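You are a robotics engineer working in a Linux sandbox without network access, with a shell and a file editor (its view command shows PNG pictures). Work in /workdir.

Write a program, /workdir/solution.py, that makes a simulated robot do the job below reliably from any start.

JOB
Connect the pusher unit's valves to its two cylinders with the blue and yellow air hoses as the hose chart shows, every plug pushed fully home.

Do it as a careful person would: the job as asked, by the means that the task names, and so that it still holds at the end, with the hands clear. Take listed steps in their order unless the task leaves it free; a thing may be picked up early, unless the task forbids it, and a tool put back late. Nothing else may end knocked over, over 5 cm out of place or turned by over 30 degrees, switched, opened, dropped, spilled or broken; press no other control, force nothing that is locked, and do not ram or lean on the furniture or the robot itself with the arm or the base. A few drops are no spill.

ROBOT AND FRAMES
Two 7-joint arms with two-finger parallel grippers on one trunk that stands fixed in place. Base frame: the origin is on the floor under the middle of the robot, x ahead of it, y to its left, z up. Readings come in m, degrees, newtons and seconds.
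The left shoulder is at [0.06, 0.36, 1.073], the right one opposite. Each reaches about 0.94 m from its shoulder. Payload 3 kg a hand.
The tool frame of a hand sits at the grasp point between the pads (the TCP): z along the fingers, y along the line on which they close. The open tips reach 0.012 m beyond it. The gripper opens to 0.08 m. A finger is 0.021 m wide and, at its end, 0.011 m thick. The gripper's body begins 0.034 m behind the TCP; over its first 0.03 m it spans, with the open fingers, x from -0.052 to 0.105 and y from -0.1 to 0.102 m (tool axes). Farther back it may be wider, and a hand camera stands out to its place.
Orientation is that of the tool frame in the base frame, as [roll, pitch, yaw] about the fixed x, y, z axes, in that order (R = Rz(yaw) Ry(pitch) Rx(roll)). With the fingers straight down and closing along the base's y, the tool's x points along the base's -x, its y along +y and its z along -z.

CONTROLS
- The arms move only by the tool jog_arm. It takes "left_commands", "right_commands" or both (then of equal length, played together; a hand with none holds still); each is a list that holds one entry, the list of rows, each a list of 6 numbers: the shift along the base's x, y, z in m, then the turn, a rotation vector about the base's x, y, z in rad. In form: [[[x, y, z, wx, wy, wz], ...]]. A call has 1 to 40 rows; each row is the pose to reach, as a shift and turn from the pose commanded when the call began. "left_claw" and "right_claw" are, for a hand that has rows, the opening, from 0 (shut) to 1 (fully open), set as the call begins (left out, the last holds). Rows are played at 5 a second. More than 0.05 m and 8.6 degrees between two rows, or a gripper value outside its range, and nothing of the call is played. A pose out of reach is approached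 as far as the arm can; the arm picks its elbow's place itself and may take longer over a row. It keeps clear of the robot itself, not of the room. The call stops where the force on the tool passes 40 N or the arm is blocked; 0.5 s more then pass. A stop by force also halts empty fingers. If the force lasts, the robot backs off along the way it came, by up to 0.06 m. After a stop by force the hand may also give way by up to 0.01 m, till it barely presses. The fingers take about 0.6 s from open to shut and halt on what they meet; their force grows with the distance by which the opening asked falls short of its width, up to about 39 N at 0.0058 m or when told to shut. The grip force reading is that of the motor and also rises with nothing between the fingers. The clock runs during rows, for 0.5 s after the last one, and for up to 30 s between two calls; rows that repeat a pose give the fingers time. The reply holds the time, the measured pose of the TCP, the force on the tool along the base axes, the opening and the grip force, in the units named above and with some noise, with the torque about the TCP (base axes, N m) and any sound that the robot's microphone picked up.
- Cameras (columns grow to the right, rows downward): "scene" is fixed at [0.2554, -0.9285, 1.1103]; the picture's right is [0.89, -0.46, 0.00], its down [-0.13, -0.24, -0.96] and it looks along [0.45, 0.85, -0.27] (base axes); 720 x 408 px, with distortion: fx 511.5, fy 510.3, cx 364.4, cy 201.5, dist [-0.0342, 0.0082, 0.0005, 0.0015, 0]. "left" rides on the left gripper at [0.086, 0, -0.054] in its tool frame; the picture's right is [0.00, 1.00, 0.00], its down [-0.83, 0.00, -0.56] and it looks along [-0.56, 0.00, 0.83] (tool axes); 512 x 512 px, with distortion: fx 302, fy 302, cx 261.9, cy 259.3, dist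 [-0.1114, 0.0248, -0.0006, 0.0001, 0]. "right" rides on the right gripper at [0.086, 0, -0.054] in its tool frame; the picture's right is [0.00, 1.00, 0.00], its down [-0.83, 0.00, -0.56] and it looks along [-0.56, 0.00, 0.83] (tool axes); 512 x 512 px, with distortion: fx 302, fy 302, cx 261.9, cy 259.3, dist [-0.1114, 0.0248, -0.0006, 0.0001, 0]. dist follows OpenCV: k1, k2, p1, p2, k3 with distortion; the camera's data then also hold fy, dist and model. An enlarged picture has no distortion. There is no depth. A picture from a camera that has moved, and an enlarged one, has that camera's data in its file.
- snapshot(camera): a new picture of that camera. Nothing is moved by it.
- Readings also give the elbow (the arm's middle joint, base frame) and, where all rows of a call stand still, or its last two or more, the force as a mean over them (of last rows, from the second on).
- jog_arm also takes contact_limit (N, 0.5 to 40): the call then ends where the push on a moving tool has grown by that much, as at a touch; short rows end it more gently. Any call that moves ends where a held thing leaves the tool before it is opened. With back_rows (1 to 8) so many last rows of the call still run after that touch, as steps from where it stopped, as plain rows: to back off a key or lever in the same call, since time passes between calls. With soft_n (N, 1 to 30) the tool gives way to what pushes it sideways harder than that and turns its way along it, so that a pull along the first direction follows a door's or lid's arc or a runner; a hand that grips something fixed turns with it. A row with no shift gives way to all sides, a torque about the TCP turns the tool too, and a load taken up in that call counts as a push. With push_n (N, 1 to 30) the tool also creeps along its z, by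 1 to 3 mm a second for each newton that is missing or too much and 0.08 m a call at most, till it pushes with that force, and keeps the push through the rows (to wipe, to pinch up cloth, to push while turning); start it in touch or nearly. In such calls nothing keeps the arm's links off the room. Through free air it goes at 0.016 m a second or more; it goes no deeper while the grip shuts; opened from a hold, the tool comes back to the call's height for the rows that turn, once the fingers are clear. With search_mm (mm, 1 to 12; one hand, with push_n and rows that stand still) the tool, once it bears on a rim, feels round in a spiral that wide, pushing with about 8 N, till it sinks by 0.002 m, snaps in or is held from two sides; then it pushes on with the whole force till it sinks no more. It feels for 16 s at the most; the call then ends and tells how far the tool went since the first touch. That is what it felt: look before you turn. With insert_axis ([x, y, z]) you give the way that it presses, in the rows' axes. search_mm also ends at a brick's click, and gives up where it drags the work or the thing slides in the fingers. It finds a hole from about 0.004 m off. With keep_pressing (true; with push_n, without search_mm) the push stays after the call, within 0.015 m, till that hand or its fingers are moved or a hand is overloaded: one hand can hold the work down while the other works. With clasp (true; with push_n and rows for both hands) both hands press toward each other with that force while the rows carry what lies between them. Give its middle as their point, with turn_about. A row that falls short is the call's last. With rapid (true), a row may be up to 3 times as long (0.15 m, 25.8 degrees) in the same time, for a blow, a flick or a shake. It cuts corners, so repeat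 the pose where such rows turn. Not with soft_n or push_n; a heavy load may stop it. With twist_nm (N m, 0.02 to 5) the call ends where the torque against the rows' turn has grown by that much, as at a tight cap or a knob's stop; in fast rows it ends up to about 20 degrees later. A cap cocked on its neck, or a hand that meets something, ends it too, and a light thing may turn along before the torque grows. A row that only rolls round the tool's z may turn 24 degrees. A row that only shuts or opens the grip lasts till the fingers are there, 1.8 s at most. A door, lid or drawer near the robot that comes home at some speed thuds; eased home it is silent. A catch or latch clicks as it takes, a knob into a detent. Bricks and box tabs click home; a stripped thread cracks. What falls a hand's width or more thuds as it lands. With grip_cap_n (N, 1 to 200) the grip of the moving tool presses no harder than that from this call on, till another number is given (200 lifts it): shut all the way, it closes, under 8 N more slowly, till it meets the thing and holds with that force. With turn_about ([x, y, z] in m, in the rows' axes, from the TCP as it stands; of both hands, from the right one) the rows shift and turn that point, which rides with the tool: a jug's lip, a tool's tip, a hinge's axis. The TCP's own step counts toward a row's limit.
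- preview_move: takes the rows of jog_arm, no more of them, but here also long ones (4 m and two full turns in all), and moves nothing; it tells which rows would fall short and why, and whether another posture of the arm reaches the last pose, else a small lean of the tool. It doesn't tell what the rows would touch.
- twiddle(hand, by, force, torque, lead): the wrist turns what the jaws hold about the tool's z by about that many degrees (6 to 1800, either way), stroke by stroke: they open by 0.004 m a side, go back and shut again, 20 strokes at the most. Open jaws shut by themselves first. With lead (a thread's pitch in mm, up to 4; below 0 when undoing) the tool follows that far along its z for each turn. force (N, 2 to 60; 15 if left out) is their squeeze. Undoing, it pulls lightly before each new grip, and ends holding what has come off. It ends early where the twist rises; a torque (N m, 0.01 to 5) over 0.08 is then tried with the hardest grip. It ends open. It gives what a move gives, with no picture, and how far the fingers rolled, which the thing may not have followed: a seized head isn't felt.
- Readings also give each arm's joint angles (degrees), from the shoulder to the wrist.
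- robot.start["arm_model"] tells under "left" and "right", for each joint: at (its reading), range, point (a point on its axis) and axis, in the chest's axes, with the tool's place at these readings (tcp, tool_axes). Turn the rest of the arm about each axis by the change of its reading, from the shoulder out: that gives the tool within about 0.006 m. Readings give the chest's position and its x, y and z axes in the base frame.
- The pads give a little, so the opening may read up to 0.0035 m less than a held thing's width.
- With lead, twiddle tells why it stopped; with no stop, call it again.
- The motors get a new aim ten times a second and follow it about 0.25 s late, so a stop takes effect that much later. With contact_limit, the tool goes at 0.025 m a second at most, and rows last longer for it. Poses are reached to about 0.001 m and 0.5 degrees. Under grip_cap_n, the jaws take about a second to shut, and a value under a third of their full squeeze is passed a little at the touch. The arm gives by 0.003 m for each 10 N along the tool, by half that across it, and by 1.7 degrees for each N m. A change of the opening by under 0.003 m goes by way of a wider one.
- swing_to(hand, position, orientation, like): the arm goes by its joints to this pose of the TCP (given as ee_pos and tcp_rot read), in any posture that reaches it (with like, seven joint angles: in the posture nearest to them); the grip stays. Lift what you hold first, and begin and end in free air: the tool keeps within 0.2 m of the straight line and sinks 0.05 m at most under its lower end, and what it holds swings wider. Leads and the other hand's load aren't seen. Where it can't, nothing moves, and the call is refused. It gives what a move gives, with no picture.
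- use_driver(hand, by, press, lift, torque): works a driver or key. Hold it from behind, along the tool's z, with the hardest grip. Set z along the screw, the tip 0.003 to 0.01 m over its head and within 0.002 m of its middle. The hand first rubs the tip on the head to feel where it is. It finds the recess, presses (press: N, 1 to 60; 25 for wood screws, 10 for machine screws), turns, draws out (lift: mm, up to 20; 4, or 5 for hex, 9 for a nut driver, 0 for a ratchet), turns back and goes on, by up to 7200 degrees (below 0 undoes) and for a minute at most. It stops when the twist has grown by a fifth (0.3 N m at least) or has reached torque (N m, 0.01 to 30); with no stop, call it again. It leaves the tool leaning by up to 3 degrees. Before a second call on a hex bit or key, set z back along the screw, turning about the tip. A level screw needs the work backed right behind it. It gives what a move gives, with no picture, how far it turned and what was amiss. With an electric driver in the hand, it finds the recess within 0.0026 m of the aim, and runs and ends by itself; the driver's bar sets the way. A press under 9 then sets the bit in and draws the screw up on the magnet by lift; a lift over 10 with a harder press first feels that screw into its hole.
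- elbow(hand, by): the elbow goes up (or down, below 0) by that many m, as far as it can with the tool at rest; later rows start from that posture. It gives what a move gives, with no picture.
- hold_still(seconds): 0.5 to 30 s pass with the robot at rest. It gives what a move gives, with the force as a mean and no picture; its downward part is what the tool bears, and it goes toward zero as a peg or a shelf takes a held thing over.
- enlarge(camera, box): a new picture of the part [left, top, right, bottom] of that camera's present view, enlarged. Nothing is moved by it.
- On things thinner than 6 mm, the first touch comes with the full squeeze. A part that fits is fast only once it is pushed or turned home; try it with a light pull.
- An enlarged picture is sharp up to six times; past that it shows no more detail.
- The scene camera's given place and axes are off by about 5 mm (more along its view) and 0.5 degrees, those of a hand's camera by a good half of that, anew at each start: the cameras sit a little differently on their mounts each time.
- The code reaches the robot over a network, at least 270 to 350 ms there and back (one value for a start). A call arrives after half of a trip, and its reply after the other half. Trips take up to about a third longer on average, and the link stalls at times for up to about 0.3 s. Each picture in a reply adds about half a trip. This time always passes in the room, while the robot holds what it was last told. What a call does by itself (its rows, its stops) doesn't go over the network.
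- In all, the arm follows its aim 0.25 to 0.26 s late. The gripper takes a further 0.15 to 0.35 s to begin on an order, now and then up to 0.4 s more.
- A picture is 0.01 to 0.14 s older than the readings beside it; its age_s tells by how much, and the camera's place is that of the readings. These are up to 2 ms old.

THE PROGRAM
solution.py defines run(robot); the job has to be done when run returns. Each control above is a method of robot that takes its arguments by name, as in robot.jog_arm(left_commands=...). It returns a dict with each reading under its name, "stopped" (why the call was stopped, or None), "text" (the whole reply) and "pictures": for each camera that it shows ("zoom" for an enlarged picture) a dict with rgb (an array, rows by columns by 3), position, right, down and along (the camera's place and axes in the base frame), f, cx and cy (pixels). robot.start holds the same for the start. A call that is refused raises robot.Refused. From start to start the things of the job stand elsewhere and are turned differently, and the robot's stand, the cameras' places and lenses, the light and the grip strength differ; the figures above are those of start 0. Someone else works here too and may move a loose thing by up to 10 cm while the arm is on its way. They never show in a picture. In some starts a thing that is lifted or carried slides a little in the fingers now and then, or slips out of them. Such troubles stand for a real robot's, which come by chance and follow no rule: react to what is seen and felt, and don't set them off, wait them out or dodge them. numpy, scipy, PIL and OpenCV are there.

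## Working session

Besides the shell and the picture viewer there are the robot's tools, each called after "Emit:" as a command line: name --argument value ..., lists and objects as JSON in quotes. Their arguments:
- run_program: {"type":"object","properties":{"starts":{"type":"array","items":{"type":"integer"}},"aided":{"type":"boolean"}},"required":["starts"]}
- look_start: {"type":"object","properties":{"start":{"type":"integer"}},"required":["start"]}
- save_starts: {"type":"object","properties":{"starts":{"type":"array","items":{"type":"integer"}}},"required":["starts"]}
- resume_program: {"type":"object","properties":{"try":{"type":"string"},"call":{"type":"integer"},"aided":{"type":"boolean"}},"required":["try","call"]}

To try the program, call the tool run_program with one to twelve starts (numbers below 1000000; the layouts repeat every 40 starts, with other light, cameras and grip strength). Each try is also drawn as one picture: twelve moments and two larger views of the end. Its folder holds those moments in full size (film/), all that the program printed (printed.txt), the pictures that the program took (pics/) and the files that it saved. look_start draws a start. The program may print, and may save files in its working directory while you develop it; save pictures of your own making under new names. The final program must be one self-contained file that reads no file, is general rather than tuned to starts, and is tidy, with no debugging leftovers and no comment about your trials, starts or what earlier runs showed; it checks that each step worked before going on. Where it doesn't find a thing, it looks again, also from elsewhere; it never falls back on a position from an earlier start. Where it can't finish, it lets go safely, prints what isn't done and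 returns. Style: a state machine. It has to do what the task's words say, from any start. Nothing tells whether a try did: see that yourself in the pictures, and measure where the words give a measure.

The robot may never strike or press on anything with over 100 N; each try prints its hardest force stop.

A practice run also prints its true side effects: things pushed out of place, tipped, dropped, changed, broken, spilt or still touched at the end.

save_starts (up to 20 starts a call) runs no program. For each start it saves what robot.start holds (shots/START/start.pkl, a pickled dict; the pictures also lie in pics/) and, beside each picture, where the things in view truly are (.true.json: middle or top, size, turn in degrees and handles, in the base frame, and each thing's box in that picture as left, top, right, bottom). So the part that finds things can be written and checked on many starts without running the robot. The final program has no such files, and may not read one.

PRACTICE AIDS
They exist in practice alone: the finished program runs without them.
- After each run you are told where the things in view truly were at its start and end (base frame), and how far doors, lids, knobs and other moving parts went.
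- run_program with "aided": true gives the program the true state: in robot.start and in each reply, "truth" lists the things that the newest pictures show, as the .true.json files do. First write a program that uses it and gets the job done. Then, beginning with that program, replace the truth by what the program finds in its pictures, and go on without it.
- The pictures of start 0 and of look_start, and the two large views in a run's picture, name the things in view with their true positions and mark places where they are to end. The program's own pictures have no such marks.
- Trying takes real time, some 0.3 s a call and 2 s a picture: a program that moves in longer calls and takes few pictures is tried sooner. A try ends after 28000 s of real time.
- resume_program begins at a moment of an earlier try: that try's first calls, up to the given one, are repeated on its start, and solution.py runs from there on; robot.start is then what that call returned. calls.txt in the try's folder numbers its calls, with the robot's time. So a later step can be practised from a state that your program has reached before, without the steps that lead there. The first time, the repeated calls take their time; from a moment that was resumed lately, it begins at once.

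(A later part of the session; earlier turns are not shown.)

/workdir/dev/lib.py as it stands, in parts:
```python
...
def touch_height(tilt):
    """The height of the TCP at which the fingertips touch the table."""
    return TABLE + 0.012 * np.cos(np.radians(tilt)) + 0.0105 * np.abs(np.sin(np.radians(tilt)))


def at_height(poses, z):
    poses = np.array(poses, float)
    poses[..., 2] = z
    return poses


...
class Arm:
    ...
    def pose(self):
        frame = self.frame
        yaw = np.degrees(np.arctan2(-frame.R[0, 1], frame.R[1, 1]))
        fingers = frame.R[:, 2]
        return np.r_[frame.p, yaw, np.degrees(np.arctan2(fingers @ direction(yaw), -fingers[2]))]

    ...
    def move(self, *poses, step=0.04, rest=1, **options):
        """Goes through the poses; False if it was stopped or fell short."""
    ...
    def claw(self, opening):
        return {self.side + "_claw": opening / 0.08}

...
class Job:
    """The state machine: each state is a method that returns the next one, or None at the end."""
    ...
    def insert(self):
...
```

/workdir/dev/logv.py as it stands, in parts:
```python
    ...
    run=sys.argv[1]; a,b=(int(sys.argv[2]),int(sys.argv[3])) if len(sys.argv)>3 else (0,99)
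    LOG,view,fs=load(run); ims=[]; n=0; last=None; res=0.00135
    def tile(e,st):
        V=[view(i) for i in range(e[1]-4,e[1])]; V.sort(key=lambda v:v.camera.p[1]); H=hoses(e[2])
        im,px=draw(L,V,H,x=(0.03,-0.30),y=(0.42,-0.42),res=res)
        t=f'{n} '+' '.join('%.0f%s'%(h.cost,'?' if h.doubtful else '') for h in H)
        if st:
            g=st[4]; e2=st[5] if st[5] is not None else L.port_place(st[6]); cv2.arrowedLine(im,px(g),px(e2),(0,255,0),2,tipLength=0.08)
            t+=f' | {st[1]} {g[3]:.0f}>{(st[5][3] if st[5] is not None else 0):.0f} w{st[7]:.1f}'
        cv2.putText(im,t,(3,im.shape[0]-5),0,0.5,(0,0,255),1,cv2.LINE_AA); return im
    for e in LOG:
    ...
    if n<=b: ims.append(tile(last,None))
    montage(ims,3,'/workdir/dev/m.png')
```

View /workdir/dev/m.png

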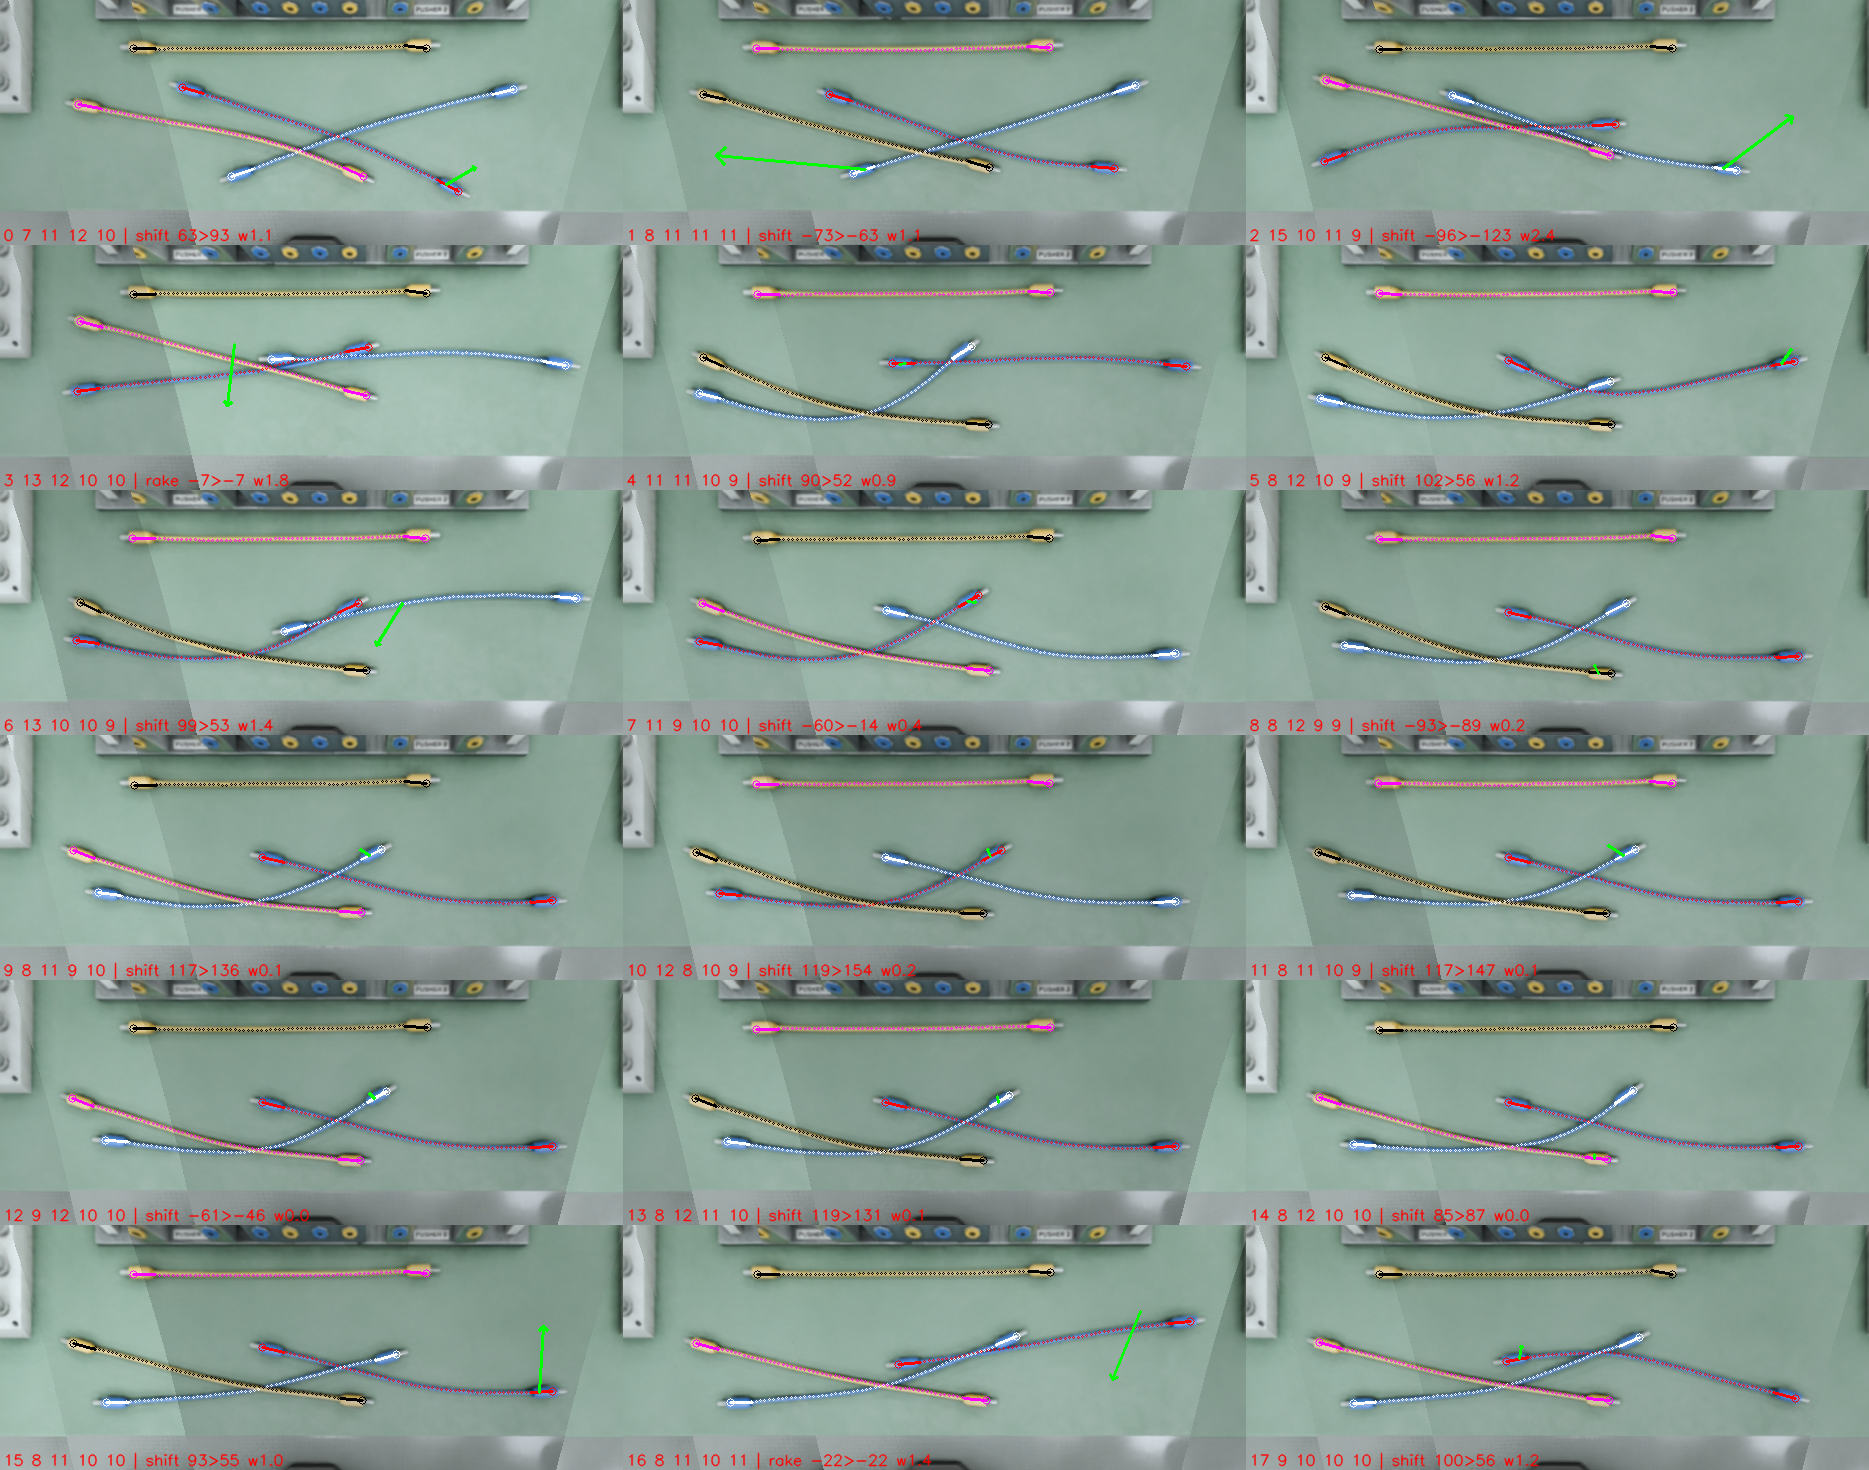

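```bash
cd /workdir && cat > dev/stat.py <<'E'
import sys,re,glob,ast,numpy as np
def parse(run):
    st=None; out=[]
    for l in open(run+'/log.txt'):
        if not l.startswith(' '): st=l.split()[0]; continue
        m=re.match(r"\s+play (\d+) (\d+) -> (\[.*?\]) (\[.*?\]) at (\[.*?\]) (\[.*?\]) w (\S+) F (\[.*?\]) (\{.*?\}) t (\S+) ?(.*)",l)
        if m: out.append(dict(st=st,call=int(m[1]),rows=int(m[2]),goal=eval(m[3])+eval(m[4]),at=eval(m[5])+eval(m[6]),w=float(m[7]),F=eval(m[8]),opt=m[9],rest=m[11]))
        else: out.append(dict(st=st,text=l.strip()))
    return out
E
mv dev/stat.py dev/lg.py; python3 - <<'E'
import sys; sys.path.insert(0,'dev')
from lg import *; import lib as L
for run in sorted(glob.glob('runs/012_*')):
    P=parse(run); t=[]; ins=[]
    for i,p in enumerate(P):
        if 'text' in p:
            if p['text'].startswith('step'): step=p['text']
            if p['text'].startswith('held'): held=p['text']
            continue
        if p['st']=='descend' and "4}" in p['opt']:
            d=1000*(p['at'][2]-L.touch_height(p['goal'][4])); t.append(d)
            if abs(d)>2.5: print('  miss',run[-2:],p['call'],step[:60],p['at'])
        if p['st']=='descend' and "6}" in p['opt'] and 'stopped' in p['rest']: print('  early',run[-2:],p['call'],step[:60],p['at'])
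        if p['st']=='insert' and '17' in p['opt']:
            ins.append('%5.1f dy%4.1f dz%4.1f %s F%s %s'%(1000*p['at'][0],1000*(p['at'][1]-p['goal'][1]),1000*(p['at'][2]-p['goal'][2]),'SNAP' if 'snap' in p['rest'] else '-',p['F'],held[held.index('tip'):]))
    t=np.array(t); t=t[abs(t)<2.5]; print(run,'touch mean %.1f sd %.1f min %.1f max %.1f'%(t.mean(),t.std(),t.min(),t.max())); print('\n'.join('      '+s for s in ins))
E
python3 dev/logv.py runs/012_start11 9 23
```

```text
  miss 10 264 step rake 1 (None, None) 29 [-0.023, 0.139, -0.02, -12.609,  [-0.023, 0.139, -0.0037, -12.9, 20.1]
runs/012_start10 touch mean -0.1 sd 0.1 min -0.4 max 0.2
      -21.4 dy 0.5 dz 0.0 SNAP F[-1.8, 3.0, -0.3] tip [-0.0, -0.1, -0.5] dp -0.6 q 0.74
runs/012_start11 touch mean 0.1 sd 0.1 min -0.1 max 0.3
      -21.2 dy 0.2 dz 0.0 SNAP F[-0.5, 0.5, 1.6] tip [-0.0, -0.5, -3.6] dp -2.5 q 0.51
      -19.6 dy 0.4 dz 0.0 SNAP F[-0.5, 0.2, -1.3] tip [-0.0, -0.5, -1.1] dp -0.4 q 0.75
      -17.8 dy-0.2 dz 0.3 SNAP F[-1.3, 0.0, -1.3] tip [-0.0, -1.1, -0.6] dp 0.5 q 0.77
      -22.3 dy 0.6 dz-0.4 - F[3.3, 1.4, -1.0] tip [-0.0, -0.6, -1.4] dp -3.5 q 0.56
      -20.4 dy 0.8 dz 0.4 SNAP F[-1.6, 3.1, -0.3] tip [-0.0, -0.6, -1.4] dp -3.5 q 0.56
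runs/012_start3 touch mean -1.1 sd 0.1 min -1.3 max -0.9
      -22.1 dy 0.9 dz 0.2 SNAP F[-0.3, 1.6, -0.4] tip [-0.0, 1.3, -0.2] dp -2.1 q 0.63
      -25.3 dy 1.3 dz 0.1 - F[-1.8, 2.6, 1.6] tip [-0.0, 1.5, -0.4] dp -1.7 q 0.54
      -12.2 dy 0.1 dz 0.0 - F[-9.5, -0.7, 1.9] tip [-0.0, 1.5, -0.4] dp -1.7 q 0.54
  miss t4 203 step rake 0 (None, None) 19 [-0.026, 0.205, -0.02, 10.726, 2 [-0.0268, 0.2046, -0.0091, 10.7, 20.2]
runs/012_start4 touch mean -0.9 sd 0.1 min -1.1 max -0.7
      -19.6 dy-0.1 dz 0.3 SNAP F[-2.2, -0.7, 2.0] tip [-0.0, -1.0, -0.6] dp -1.7 q 0.63
  miss t6 28 step rake 1 (None, None) 26 [-0.037, 0.121, -0.02, -17.131,  [-0.0363, 0.1213, -0.0077, -17.1, 19.5]
runs/012_start6 touch mean -0.4 sd 0.1 min -0.6 max -0.1
      -19.1 dy-0.1 dz 0.6 SNAP F[0.6, 1.4, -0.5] tip [-0.0, 0.8, -0.1] dp 0.4 q 0.77
      -21.4 dy 0.6 dz 0.7 SNAP F[-2.4, 1.6, 0.5] tip [-0.0, 1.2, -0.9] dp -2.1 q 0.71
      -19.7 dy 0.4 dz 0.1 SNAP F[-0.1, -0.5, -1.3] tip [-0.0, 0.7, -1.3] dp -0.6 q 0.73
      -20.5 dy 0.4 dz 0.5 SNAP F[-0.6, -0.5, -0.7] tip [-0.0, 0.8, -0.8] dp -0.9 q 0.77
      -19.2 dy 0.5 dz 0.4 SNAP F[-1.7, -0.2, -1.0] tip [-0.0, 0.8, -1.1] dp -1.1 q 0.69
      -19.1 dy 0.0 dz 0.3 SNAP F[-0.5, -0.3, -0.9] tip [-0.0, 0.7, 0.3] dp 1.8 q 0.62
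      -21.3 dy 0.2 dz 0.4 SNAP F[-0.8, -0.2, -0.2] tip [-0.0, 0.5, -1.1] dp -2.1 q 0.73
      -18.4 dy 0.1 dz 0.1 SNAP F[-0.1, 0.7, 0.2] tip [-0.0, 0.6, -1.1] dp -0.2 q 0.64
  miss t7 48 step rake 1 (None, None) 27 [-0.03, 0.144, -0.02, -10.677, 2 [-0.0301, 0.1444, -0.0172, -10.6, 20.2]
  miss t7 62 step rake 1 (None, None) 29 [-0.027, 0.168, -0.02, -11.294,  [-0.0275, 0.1687, -0.0117, -11.5, 20.0]
runs/012_start7 touch mean 0.5 sd 0.1 min 0.3 max 0.7
      -19.4 dy 0.7 dz 0.3 SNAP F[-2.7, 1.5, -0.7] tip [0.0, 0.5, -0.1] dp 0.0 q 0.73
      -21.8 dy 0.7 dz 0.2 SNAP F[-1.2, -1.5, 1.4] tip [-0.0, 0.6, 0.2] dp -1.4 q 0.63
      -18.4 dy 0.7 dz 0.4 SNAP F[-2.3, 1.8, 0.1] tip [-0.0, 1.0, 0.6] dp 1.9 q 0.71
      -17.0 dy 0.5 dz 0.2 SNAP F[-0.1, 0.1, -0.2] tip [-0.0, 0.7, 0.9] dp 2.8 q 0.71
      -19.0 dy 0.8 dz 0.4 SNAP F[-1.8, -0.7, 0.8] tip [0.0, 0.8, -0.4] dp 0.0 q 0.75
      -18.5 dy 0.9 dz 0.2 SNAP F[-1.3, -0.2, -1.0] tip [0.0, 0.7, -0.9] dp 0.0 q 0.72
      -19.5 dy 0.8 dz 0.4 SNAP F[0.3, 0.4, -0.1] tip [-0.0, 0.9, -1.0] dp -1.4 q 0.68
      -18.2 dy 0.8 dz 0.3 SNAP F[-2.3, 1.7, -0.2] tip [-0.0, 0.9, -0.4] dp -0.2 q 0.65
  miss t8 28 step rake 1 (None, None) 11 [-0.045, 0.122, -0.02, -24.071,  [-0.0446, 0.1225, -0.0062, -24.2, 20.1]
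runs/012_start8 touch mean 1.2 sd 0.1 min 1.0 max 1.4
      -16.9 dy 0.5 dz 0.0 SNAP F[-1.5, 0.6, -0.4] tip [-0.0, -0.6, -1.1] dp 0.4 q 0.83
      -20.0 dy 0.5 dz 0.3 SNAP F[0.0, -0.2, -0.6] tip [0.0, -0.4, -0.0] dp 0.0 q 0.68
      -19.1 dy 0.0 dz 0.2 SNAP F[-1.8, 0.2, 1.1] tip [-0.0, -0.4, -0.8] dp 0.4 q 0.75
      -17.7 dy 0.2 dz 0.0 SNAP F[-1.7, 0.5, 0.5] tip [-0.0, -0.8, -0.9] dp 0.0 q 0.71
      -19.8 dy 0.9 dz 0.6 SNAP F[-1.9, 1.9, 0.4] tip [0.0, 0.0, -0.1] dp 0.0 q 0.72
      -19.5 dy 0.2 dz 0.3 - F[4.3, 0.9, -1.6] tip [-0.1, -0.6, 1.9] dp 6.0 q 0.74
      -17.7 dy 0.5 dz-0.2 SNAP F[-2.2, 1.8, -0.4] tip [-0.0, -0.4, -1.3] dp 0.4 q 0.73
      -19.6 dy 0.4 dz-0.4 SNAP F[-1.7, 2.1, -1.2] tip [-0.0, -0.2, -0.7] dp -1.9 q 0.56
runs/012_start9 touch mean 0.1 sd 0.1 min -0.3 max 0.3
      -20.0 dy 0.4 dz 0.1 SNAP F[-1.0, -0.6, -2.0] tip [-0.0, 0.0, 0.5] dp -1.5 q 0.55
```

View /workdir/dev/m.png

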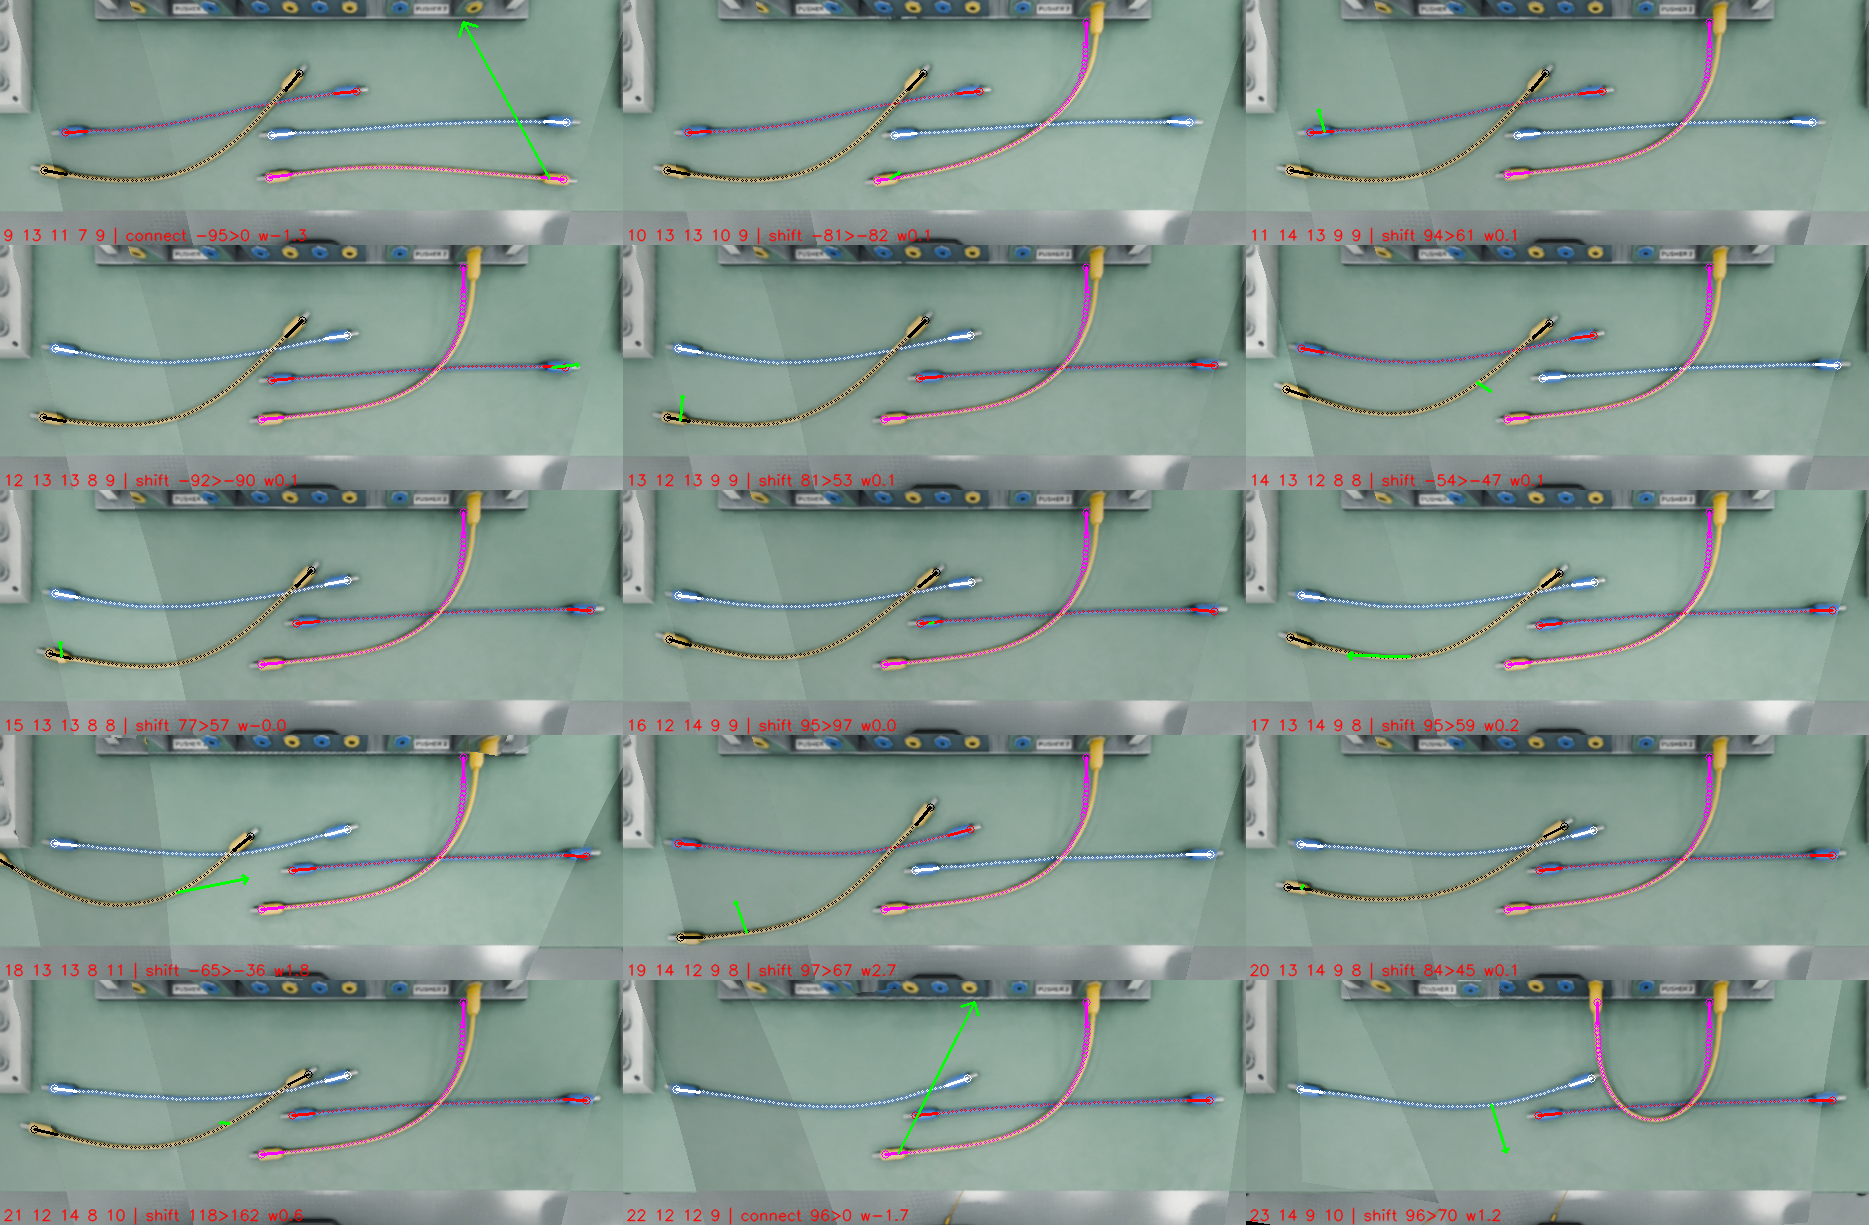

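```bash
cd /workdir && sed -i 's/res=0.00135/res=0.0018/; s/montage(ims,3,/montage(ims,4,/; s/0,0.5,(0,0,255)/0,0.42,(0,0,255)/' dev/logv.py && python3 dev/logv.py runs/012_start6 && cp dev/m.png dev/m0.png && python3 dev/logv.py runs/012_start8 && cp dev/m.png dev/m1.png && python3 dev/logv.py runs/012_start7 && cp dev/m.png dev/m2.png
```

```text
(no output)
```

View /workdir/dev/m0.png

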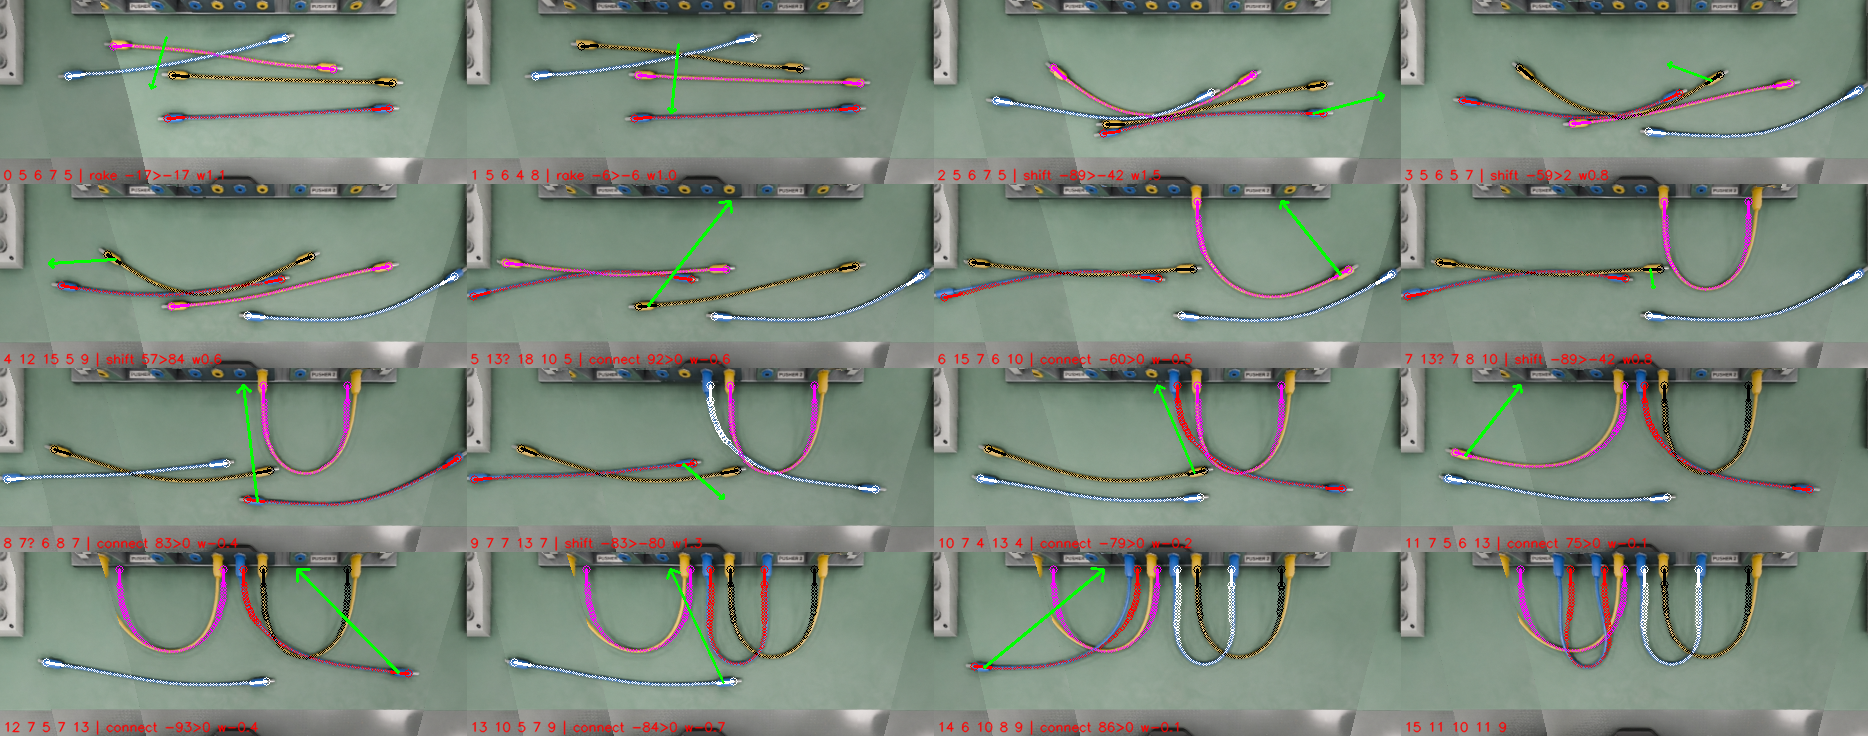

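View /workdir/dev/m1.png

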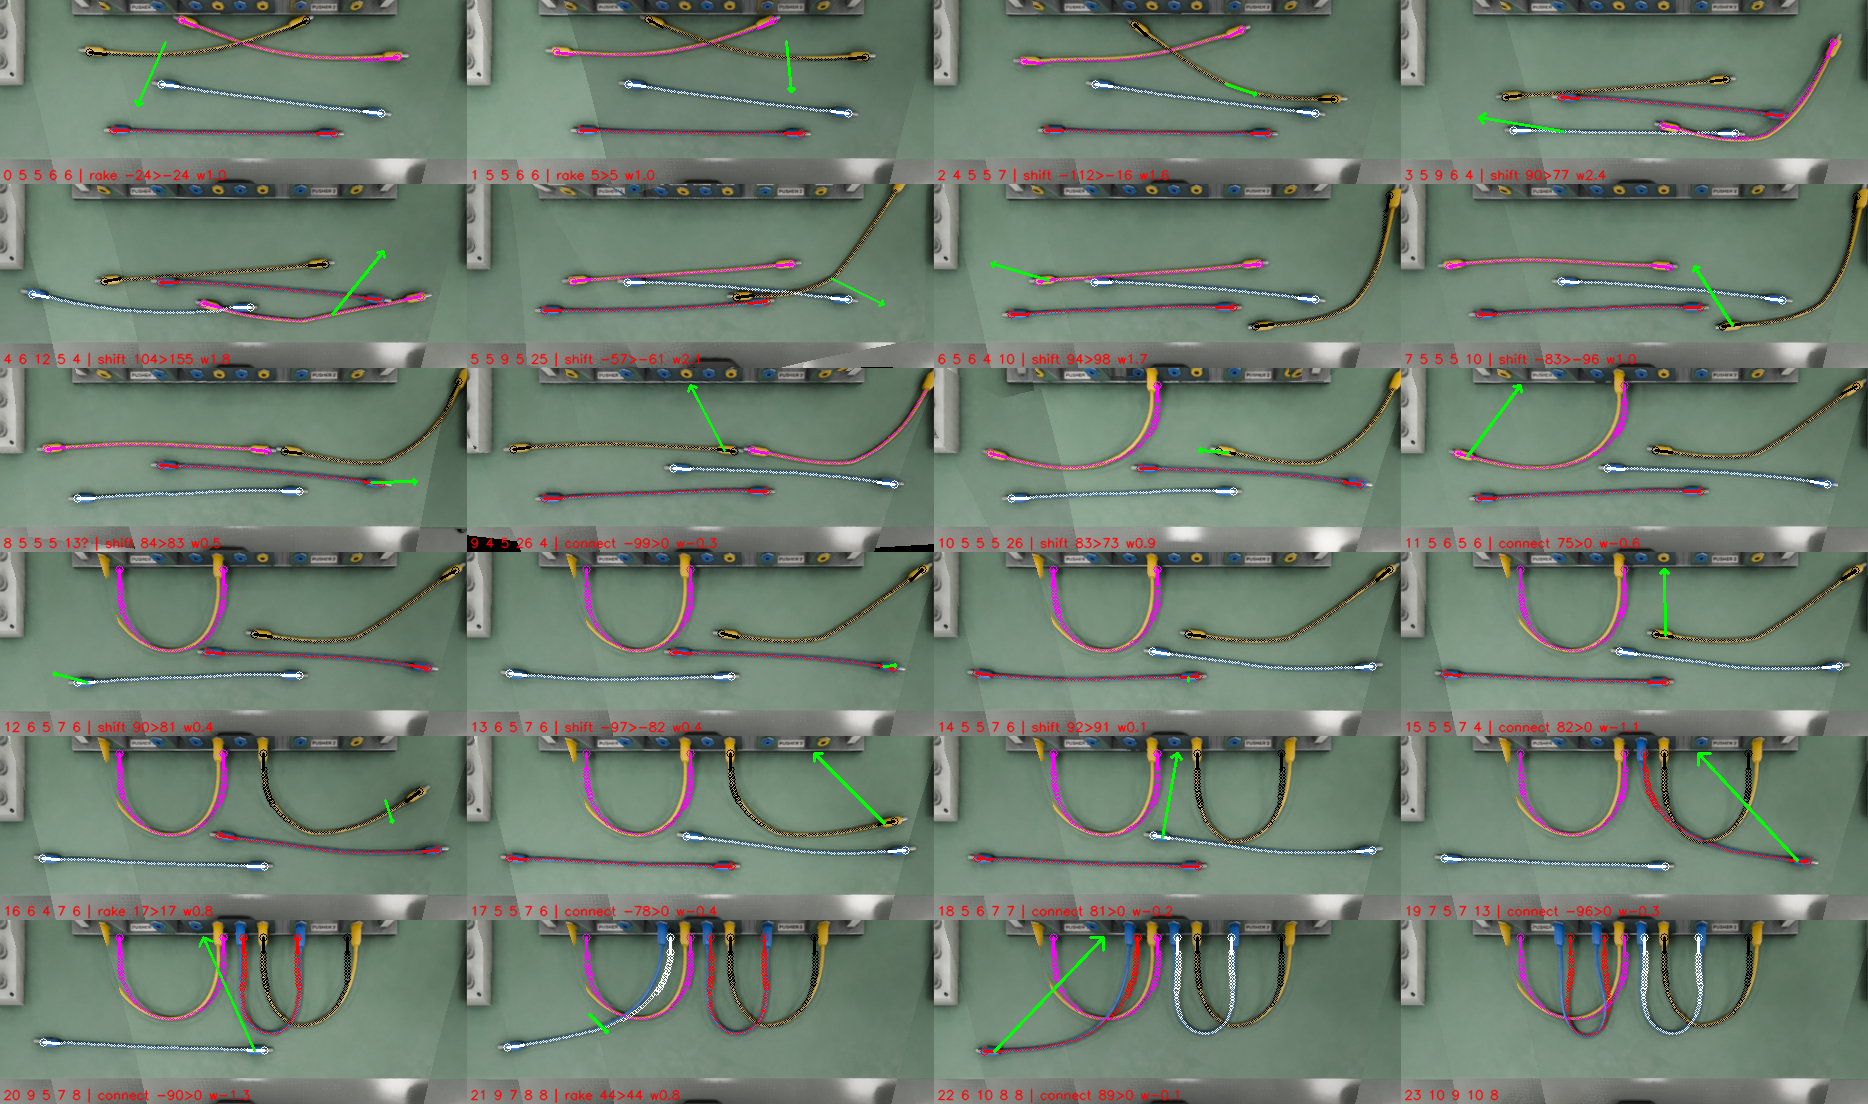

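View /workdir/dev/m2.png

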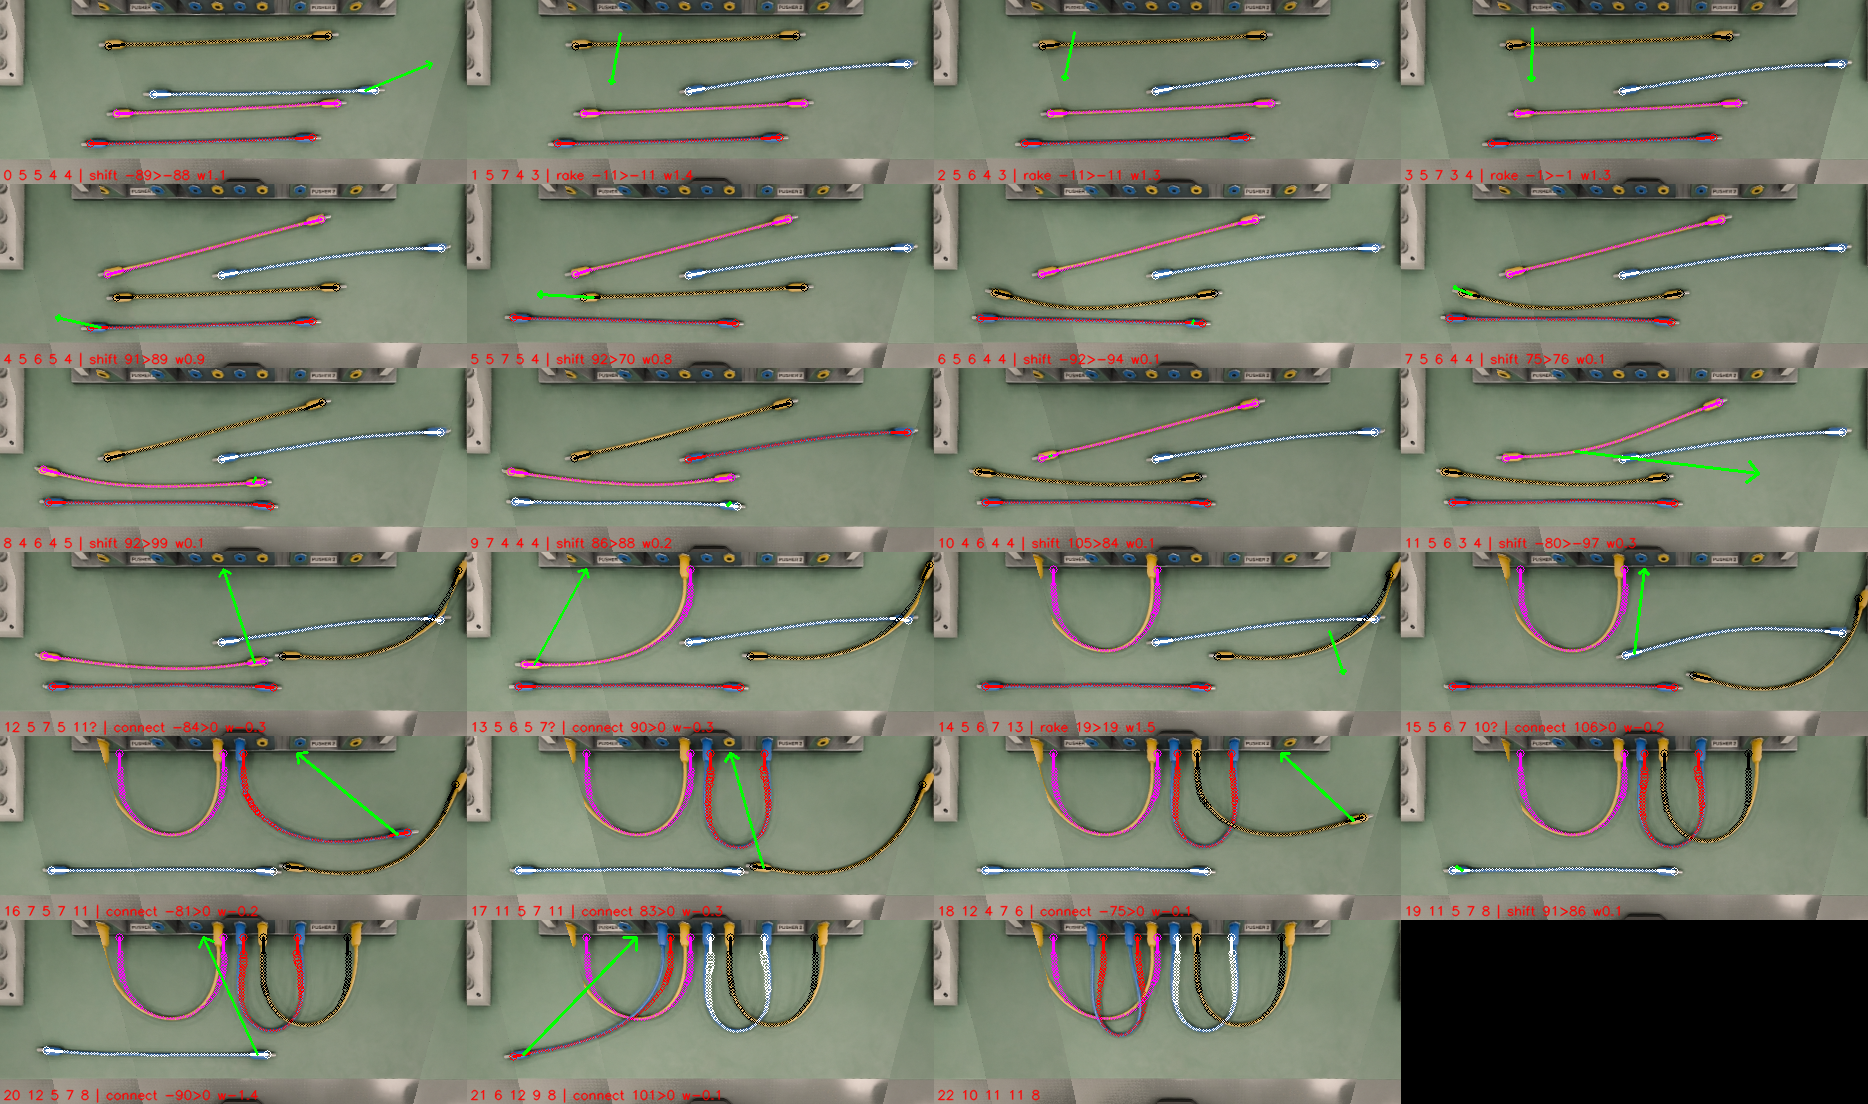

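```bash
cd /workdir && cat dev/lib.py > solution.py && cat >> solution.py <<'E'

def run(robot):
    job=Job(robot); st=job.prepare
    while st!=job.survey: st=st()
    a=job.arm; r=lambda p: np.round(np.r_[1000*p[:3],p[3:]],1).tolist()
    a.move((-0.06,0.17,0.08,0,0),**a.claw(0))
    a.move((-0.06,0.17,-0.015,0,0)); a.move((-0.06,0.17,-0.027,0,0),step=0.0007,contact_limit=3); dz=a.pose[2]-touch_height(0); print('dz',round(1000*dz,1))
    def fwd(x0,y,yaw,tilt,up=0.002):
        z=touch_height(tilt)+dz+up
        a.move(at_height(a.pose,0.07)); ok=a.move((x0,y,0.07,yaw,tilt))
        if not ok: print('short',y,yaw,tilt,r(a.pose),a.reply['stopped']); return
        a.move((x0,y,z,yaw,tilt),step=0.005,contact_limit=4)
        a.move((0.0,y,z,yaw,tilt),step=0.002,contact_limit=3); print('fwd',r(a.pose-[0,0,dz,0,0]))
        a.move(a.pose-[0.015,0,0,0,0])
    for y,t in ((0.185,0),(0.185,20),(0.185,25),(0.0,0),(0.0,20),(0.0,25),(-0.185,20),(-0.185,25)): fwd(-0.07,y,0,t)
    fwd(-0.07,0.185,0,20,0.007); fwd(-0.07,0.0,0,25,0.007)
    fwd(-0.125,0.16,90,0); fwd(-0.125,0.16,90,20); fwd(-0.125,0.0,90,20); fwd(-0.125,0.0,-90,20)
    a.move(at_height(a.pose,0.07))
    for t in (30,38):
        a.move((-0.05,0.17,0.07,0,t)); a.move((-0.05,0.17,0.025,0,t)); a.move((-0.05,0.17,-0.025,0,t),step=0.0015,contact_limit=3); print('cam',r(a.pose-[0,0,dz,0,0]),round(1000*touch_height(t),1))
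        a.move(at_height(a.pose,0.07))
    out=[]
    for y in (0.25,0.205,0.16,0.115,0.09):
        a.move((0.018,y,0.065,0,0)); a.move((0.018,y,0.0,0,0),step=0.002,contact_limit=3); out.append((y,round(1000*(a.pose[2]-0.012-dz),1))); a.move(at_height(a.pose,0.065))
    print('tops',out)
    a.move((-0.08,0.1,0.1,0,0))
    for y,yaw,t in ((0.185,170,-25),(0.0,170,-25),(-0.185,165,-25),(0.0,178,-30)):
        fwd(-0.07,y,yaw,t); print('   q',a.reply['right_joint angles'])
    a.move(at_height(a.pose,0.1))
E

```

```text
(no output)
```

Emit:
run_program --starts '[17]'

```text
start 17: the program crashed; ended at 275 s after 99 calls; force stops 0; side effects: none; picture: runs/013_start17/film.png
truly, at the start (base frame, m): blue air hose middle [0.594, -0.208, 0.745]; blue hose plug middle [0.573, -0.018, 0.747], turned -178.0 degrees; blue hose plug middle [0.635, -0.395, 0.747], turned 13.0 degrees; yellow air hose middle [0.607, -0.215, 0.743]; yellow hose plug middle [0.613, -0.024, 0.747], turned 4.0 degrees; yellow hose plug middle [0.566, -0.401, 0.747], turned 163.0 degrees; blue air hose middle [0.64, -0.116, 0.743]; blue hose plug middle [0.621, 0.075, 0.747], turned -173.0 degrees; blue hose plug middle [0.658, -0.307, 0.747], turned 6.0 degrees; yellow air hose middle [0.707, -0.178, 0.743]; yellow hose plug middle [0.693, 0.014, 0.747], turned -175.0 degrees; yellow hose plug middle [0.723, -0.369, 0.747], turned 5.0 degrees; guide pillar middle [0.7, 0.275, 0.784], turned 0.0 degrees; guide pillar middle [0.75, 0.275, 0.784], turned 0.0 degrees; guide pillar middle [0.8, 0.275, 0.784], turned 0.0 degrees; cavity insert middle [0.62, 0.365, 0.752], turned 6.0 degrees
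truly, at the end (base frame, m): blue air hose middle [0.594, -0.208, 0.745]; blue hose plug middle [0.573, -0.018, 0.747], turned -178.0 degrees; blue hose plug middle [0.635, -0.395, 0.747], turned 13.0 degrees; yellow air hose middle [0.607, -0.215, 0.743]; yellow hose plug middle [0.613, -0.024, 0.747], turned 4.0 degrees; yellow hose plug middle [0.566, -0.401, 0.747], turned 163.0 degrees; blue air hose middle [0.639, -0.116, 0.743]; blue hose plug middle [0.62, 0.075, 0.747], turned -174.0 degrees; blue hose plug middle [0.657, -0.307, 0.747], turned 5.0 degrees; yellow air hose middle [0.712, -0.179, 0.743]; yellow hose plug middle [0.704, 0.013, 0.747], turned -179.0 degrees; yellow hose plug middle [0.722, -0.37, 0.747], turned -177.0 degrees; guide pillar middle [0.8, 0.275, 0.784], turned 0.0 degrees; guide pillar middle [0.75, 0.275, 0.784], turned 0.0 degrees; thick guide pillar middle [0.85, 0.275, 0.784], turned 0.0 degrees; guide pillar middle [0.7, 0.275, 0.784], turned 0.0 degrees
dz -0.1
fwd [-53.4, 183.9, -21.5, -0.3, -0.2]
fwd [-14.6, 185.3, -18.2, 0.2, 20.4]
fwd [-10.4, 185.1, -18.0, 0.2, 24.9]
fwd [-48.0, -0.9, -20.1, 0.1, 0.1]
fwd [-21.3, 0.9, -17.9, 0.3, 20.2]
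fwd [-16.0, 1.5, -17.4, -0.2, 25.2]
fwd [-19.2, -184.2, -17.2, -0.0, 20.3]
fwd [-14.8, -184.2, -17.3, 0.1, 24.8]
fwd [-13.5, 185.0, -12.2, 0.0, 20.1]
fwd [-15.9, -0.8, -12.8, -0.2, 25.3]
fwd [-95.9, 159.8, -20.8, 89.8, -0.3]
fwd [-99.7, 160.4, -17.6, 89.6, 20.0]
fwd [-97.3, -0.6, -17.5, 90.2, 19.9]
fwd [-100.9, -0.7, -17.3, -89.8, 19.9]
cam [-52.2, 171.3, -19.6, 0.1, 29.9] -19.4
cam [-49.9, 170.0, -13.4, 0.4, 37.4] -19.1
Traceback (most recent call last):
  File "solution.py", line 1415, in run
    a.move((0.018,y,0.065,0,0)); a.move((0.018,y,0.0,0,0),step=0.002,contact_limit=3); out.append((y,round(1000*(a.pose[2]-0.012-dz),1))); a.move(at_height(a.pose,0.065))
                                 ~~~~~~^^^^^^^^^^^^^^^^^^^^^^^^^^^^^^^^^^^^^^^^^^^^^^
  File "solution.py", line 1077, in move
    if not self.play(rows[:count], **options):
           ~~~~~~~~~^^^^^^^^^^^^^^^^^^^^^^^^^
  File "solution.py", line 1061, in play
    self.reply = self.robot.jog_arm(**{self.side + "_commands": [offsets]}, **options)
                 ~~~~~~~~~~~~~~~~~~^^^^^^^^^^^^^^^^^^^^^^^^^^^^^^^^^^^^^^^^^^^^^^^^^^^
Refused: row 1 steps farther than a row can; nothing moved
```

```bash
cd /workdir && tail -8 runs/013_start17/calls.txt | cut -c1-300; ls runs/013_start17 runs/013_start17/film; cat dev/t8.py
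```

```text
91 258.5 s jog_arm
92 260.1 s jog_arm
93 261.7 s jog_arm
94 263.1 s jog_arm
95 269.8 s jog_arm
96 271.4 s jog_arm
97 273.5 s jog_arm
98 274.7 s jog_arm
runs/013_start17:
calls.txt
film
film.png
pics
printed.txt
solution.py

runs/013_start17/film:
00_0s.png
01_19s.png
02_39s.png
03_58s.png
04_83s.png
05_102s.png
06_118s.png
07_142s.png
08_170s.png
09_208s.png
10_246s.png
11_275s.png
# fit the hose model to observed connects
import sys,time; sys.path.insert(0,'/workdir/dev')
from logv import *
def pairs(runs):
    out=[]
    for run in runs:
        LOG,_=pickle.load(open(run+'/log.pkl','rb')); last=None; pend=None
        for e in LOG:
            if e[0]=='survey':
                last=e
                if pend:
                    h,st=pend; pend=None
                    H=[x for x in hoses(e[2]) if st[6] in x.ports]
                    if H and st[6] in e[3] and not h.ports[0]: out.append((run,h,st,H[0]))
            if e[0]=='step' and e[1]=='connect': pend=(hoses(last[2])[e[2]],e)
    return out
def predict(h,st,aloft=9):
    g=st[4]; y=L.PORTS[st[6]][0]
    tr=np.r_[np.linspace([*g[:2],0],[-0.073,y,-g[3]],10)[1:],[[-0.045,y,-g[3]],[-0.018,y,-g[3]]]]
    n=L.drag(h.nodes()[:,:2],np.array([st[3]]),tr[None],False,aloft)[0]
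    return n if st[3]==2 else n[::-1]
if __name__=='__main__':
    P=pairs(sys.argv[1:]); print(len(P))
    for lam in (0.1,0.12,0.15,0.18,0.22,0.3):
        for pf in (1,3,6,12):
            row=[]
            for al in (9,14,19):
                L.SLACK_LENGTH,L.PLUG_FRICTION=lam,pf
                e=[np.linalg.norm(predict(h,st,al)-a.nodes()[:,:2],axis=1)[-8:].mean() for _,h,st,a in P if all(a.plugs)]
                row.append(round(1000*np.mean(e)))
            print(lam,pf,row,end=' | ')
        print()
```

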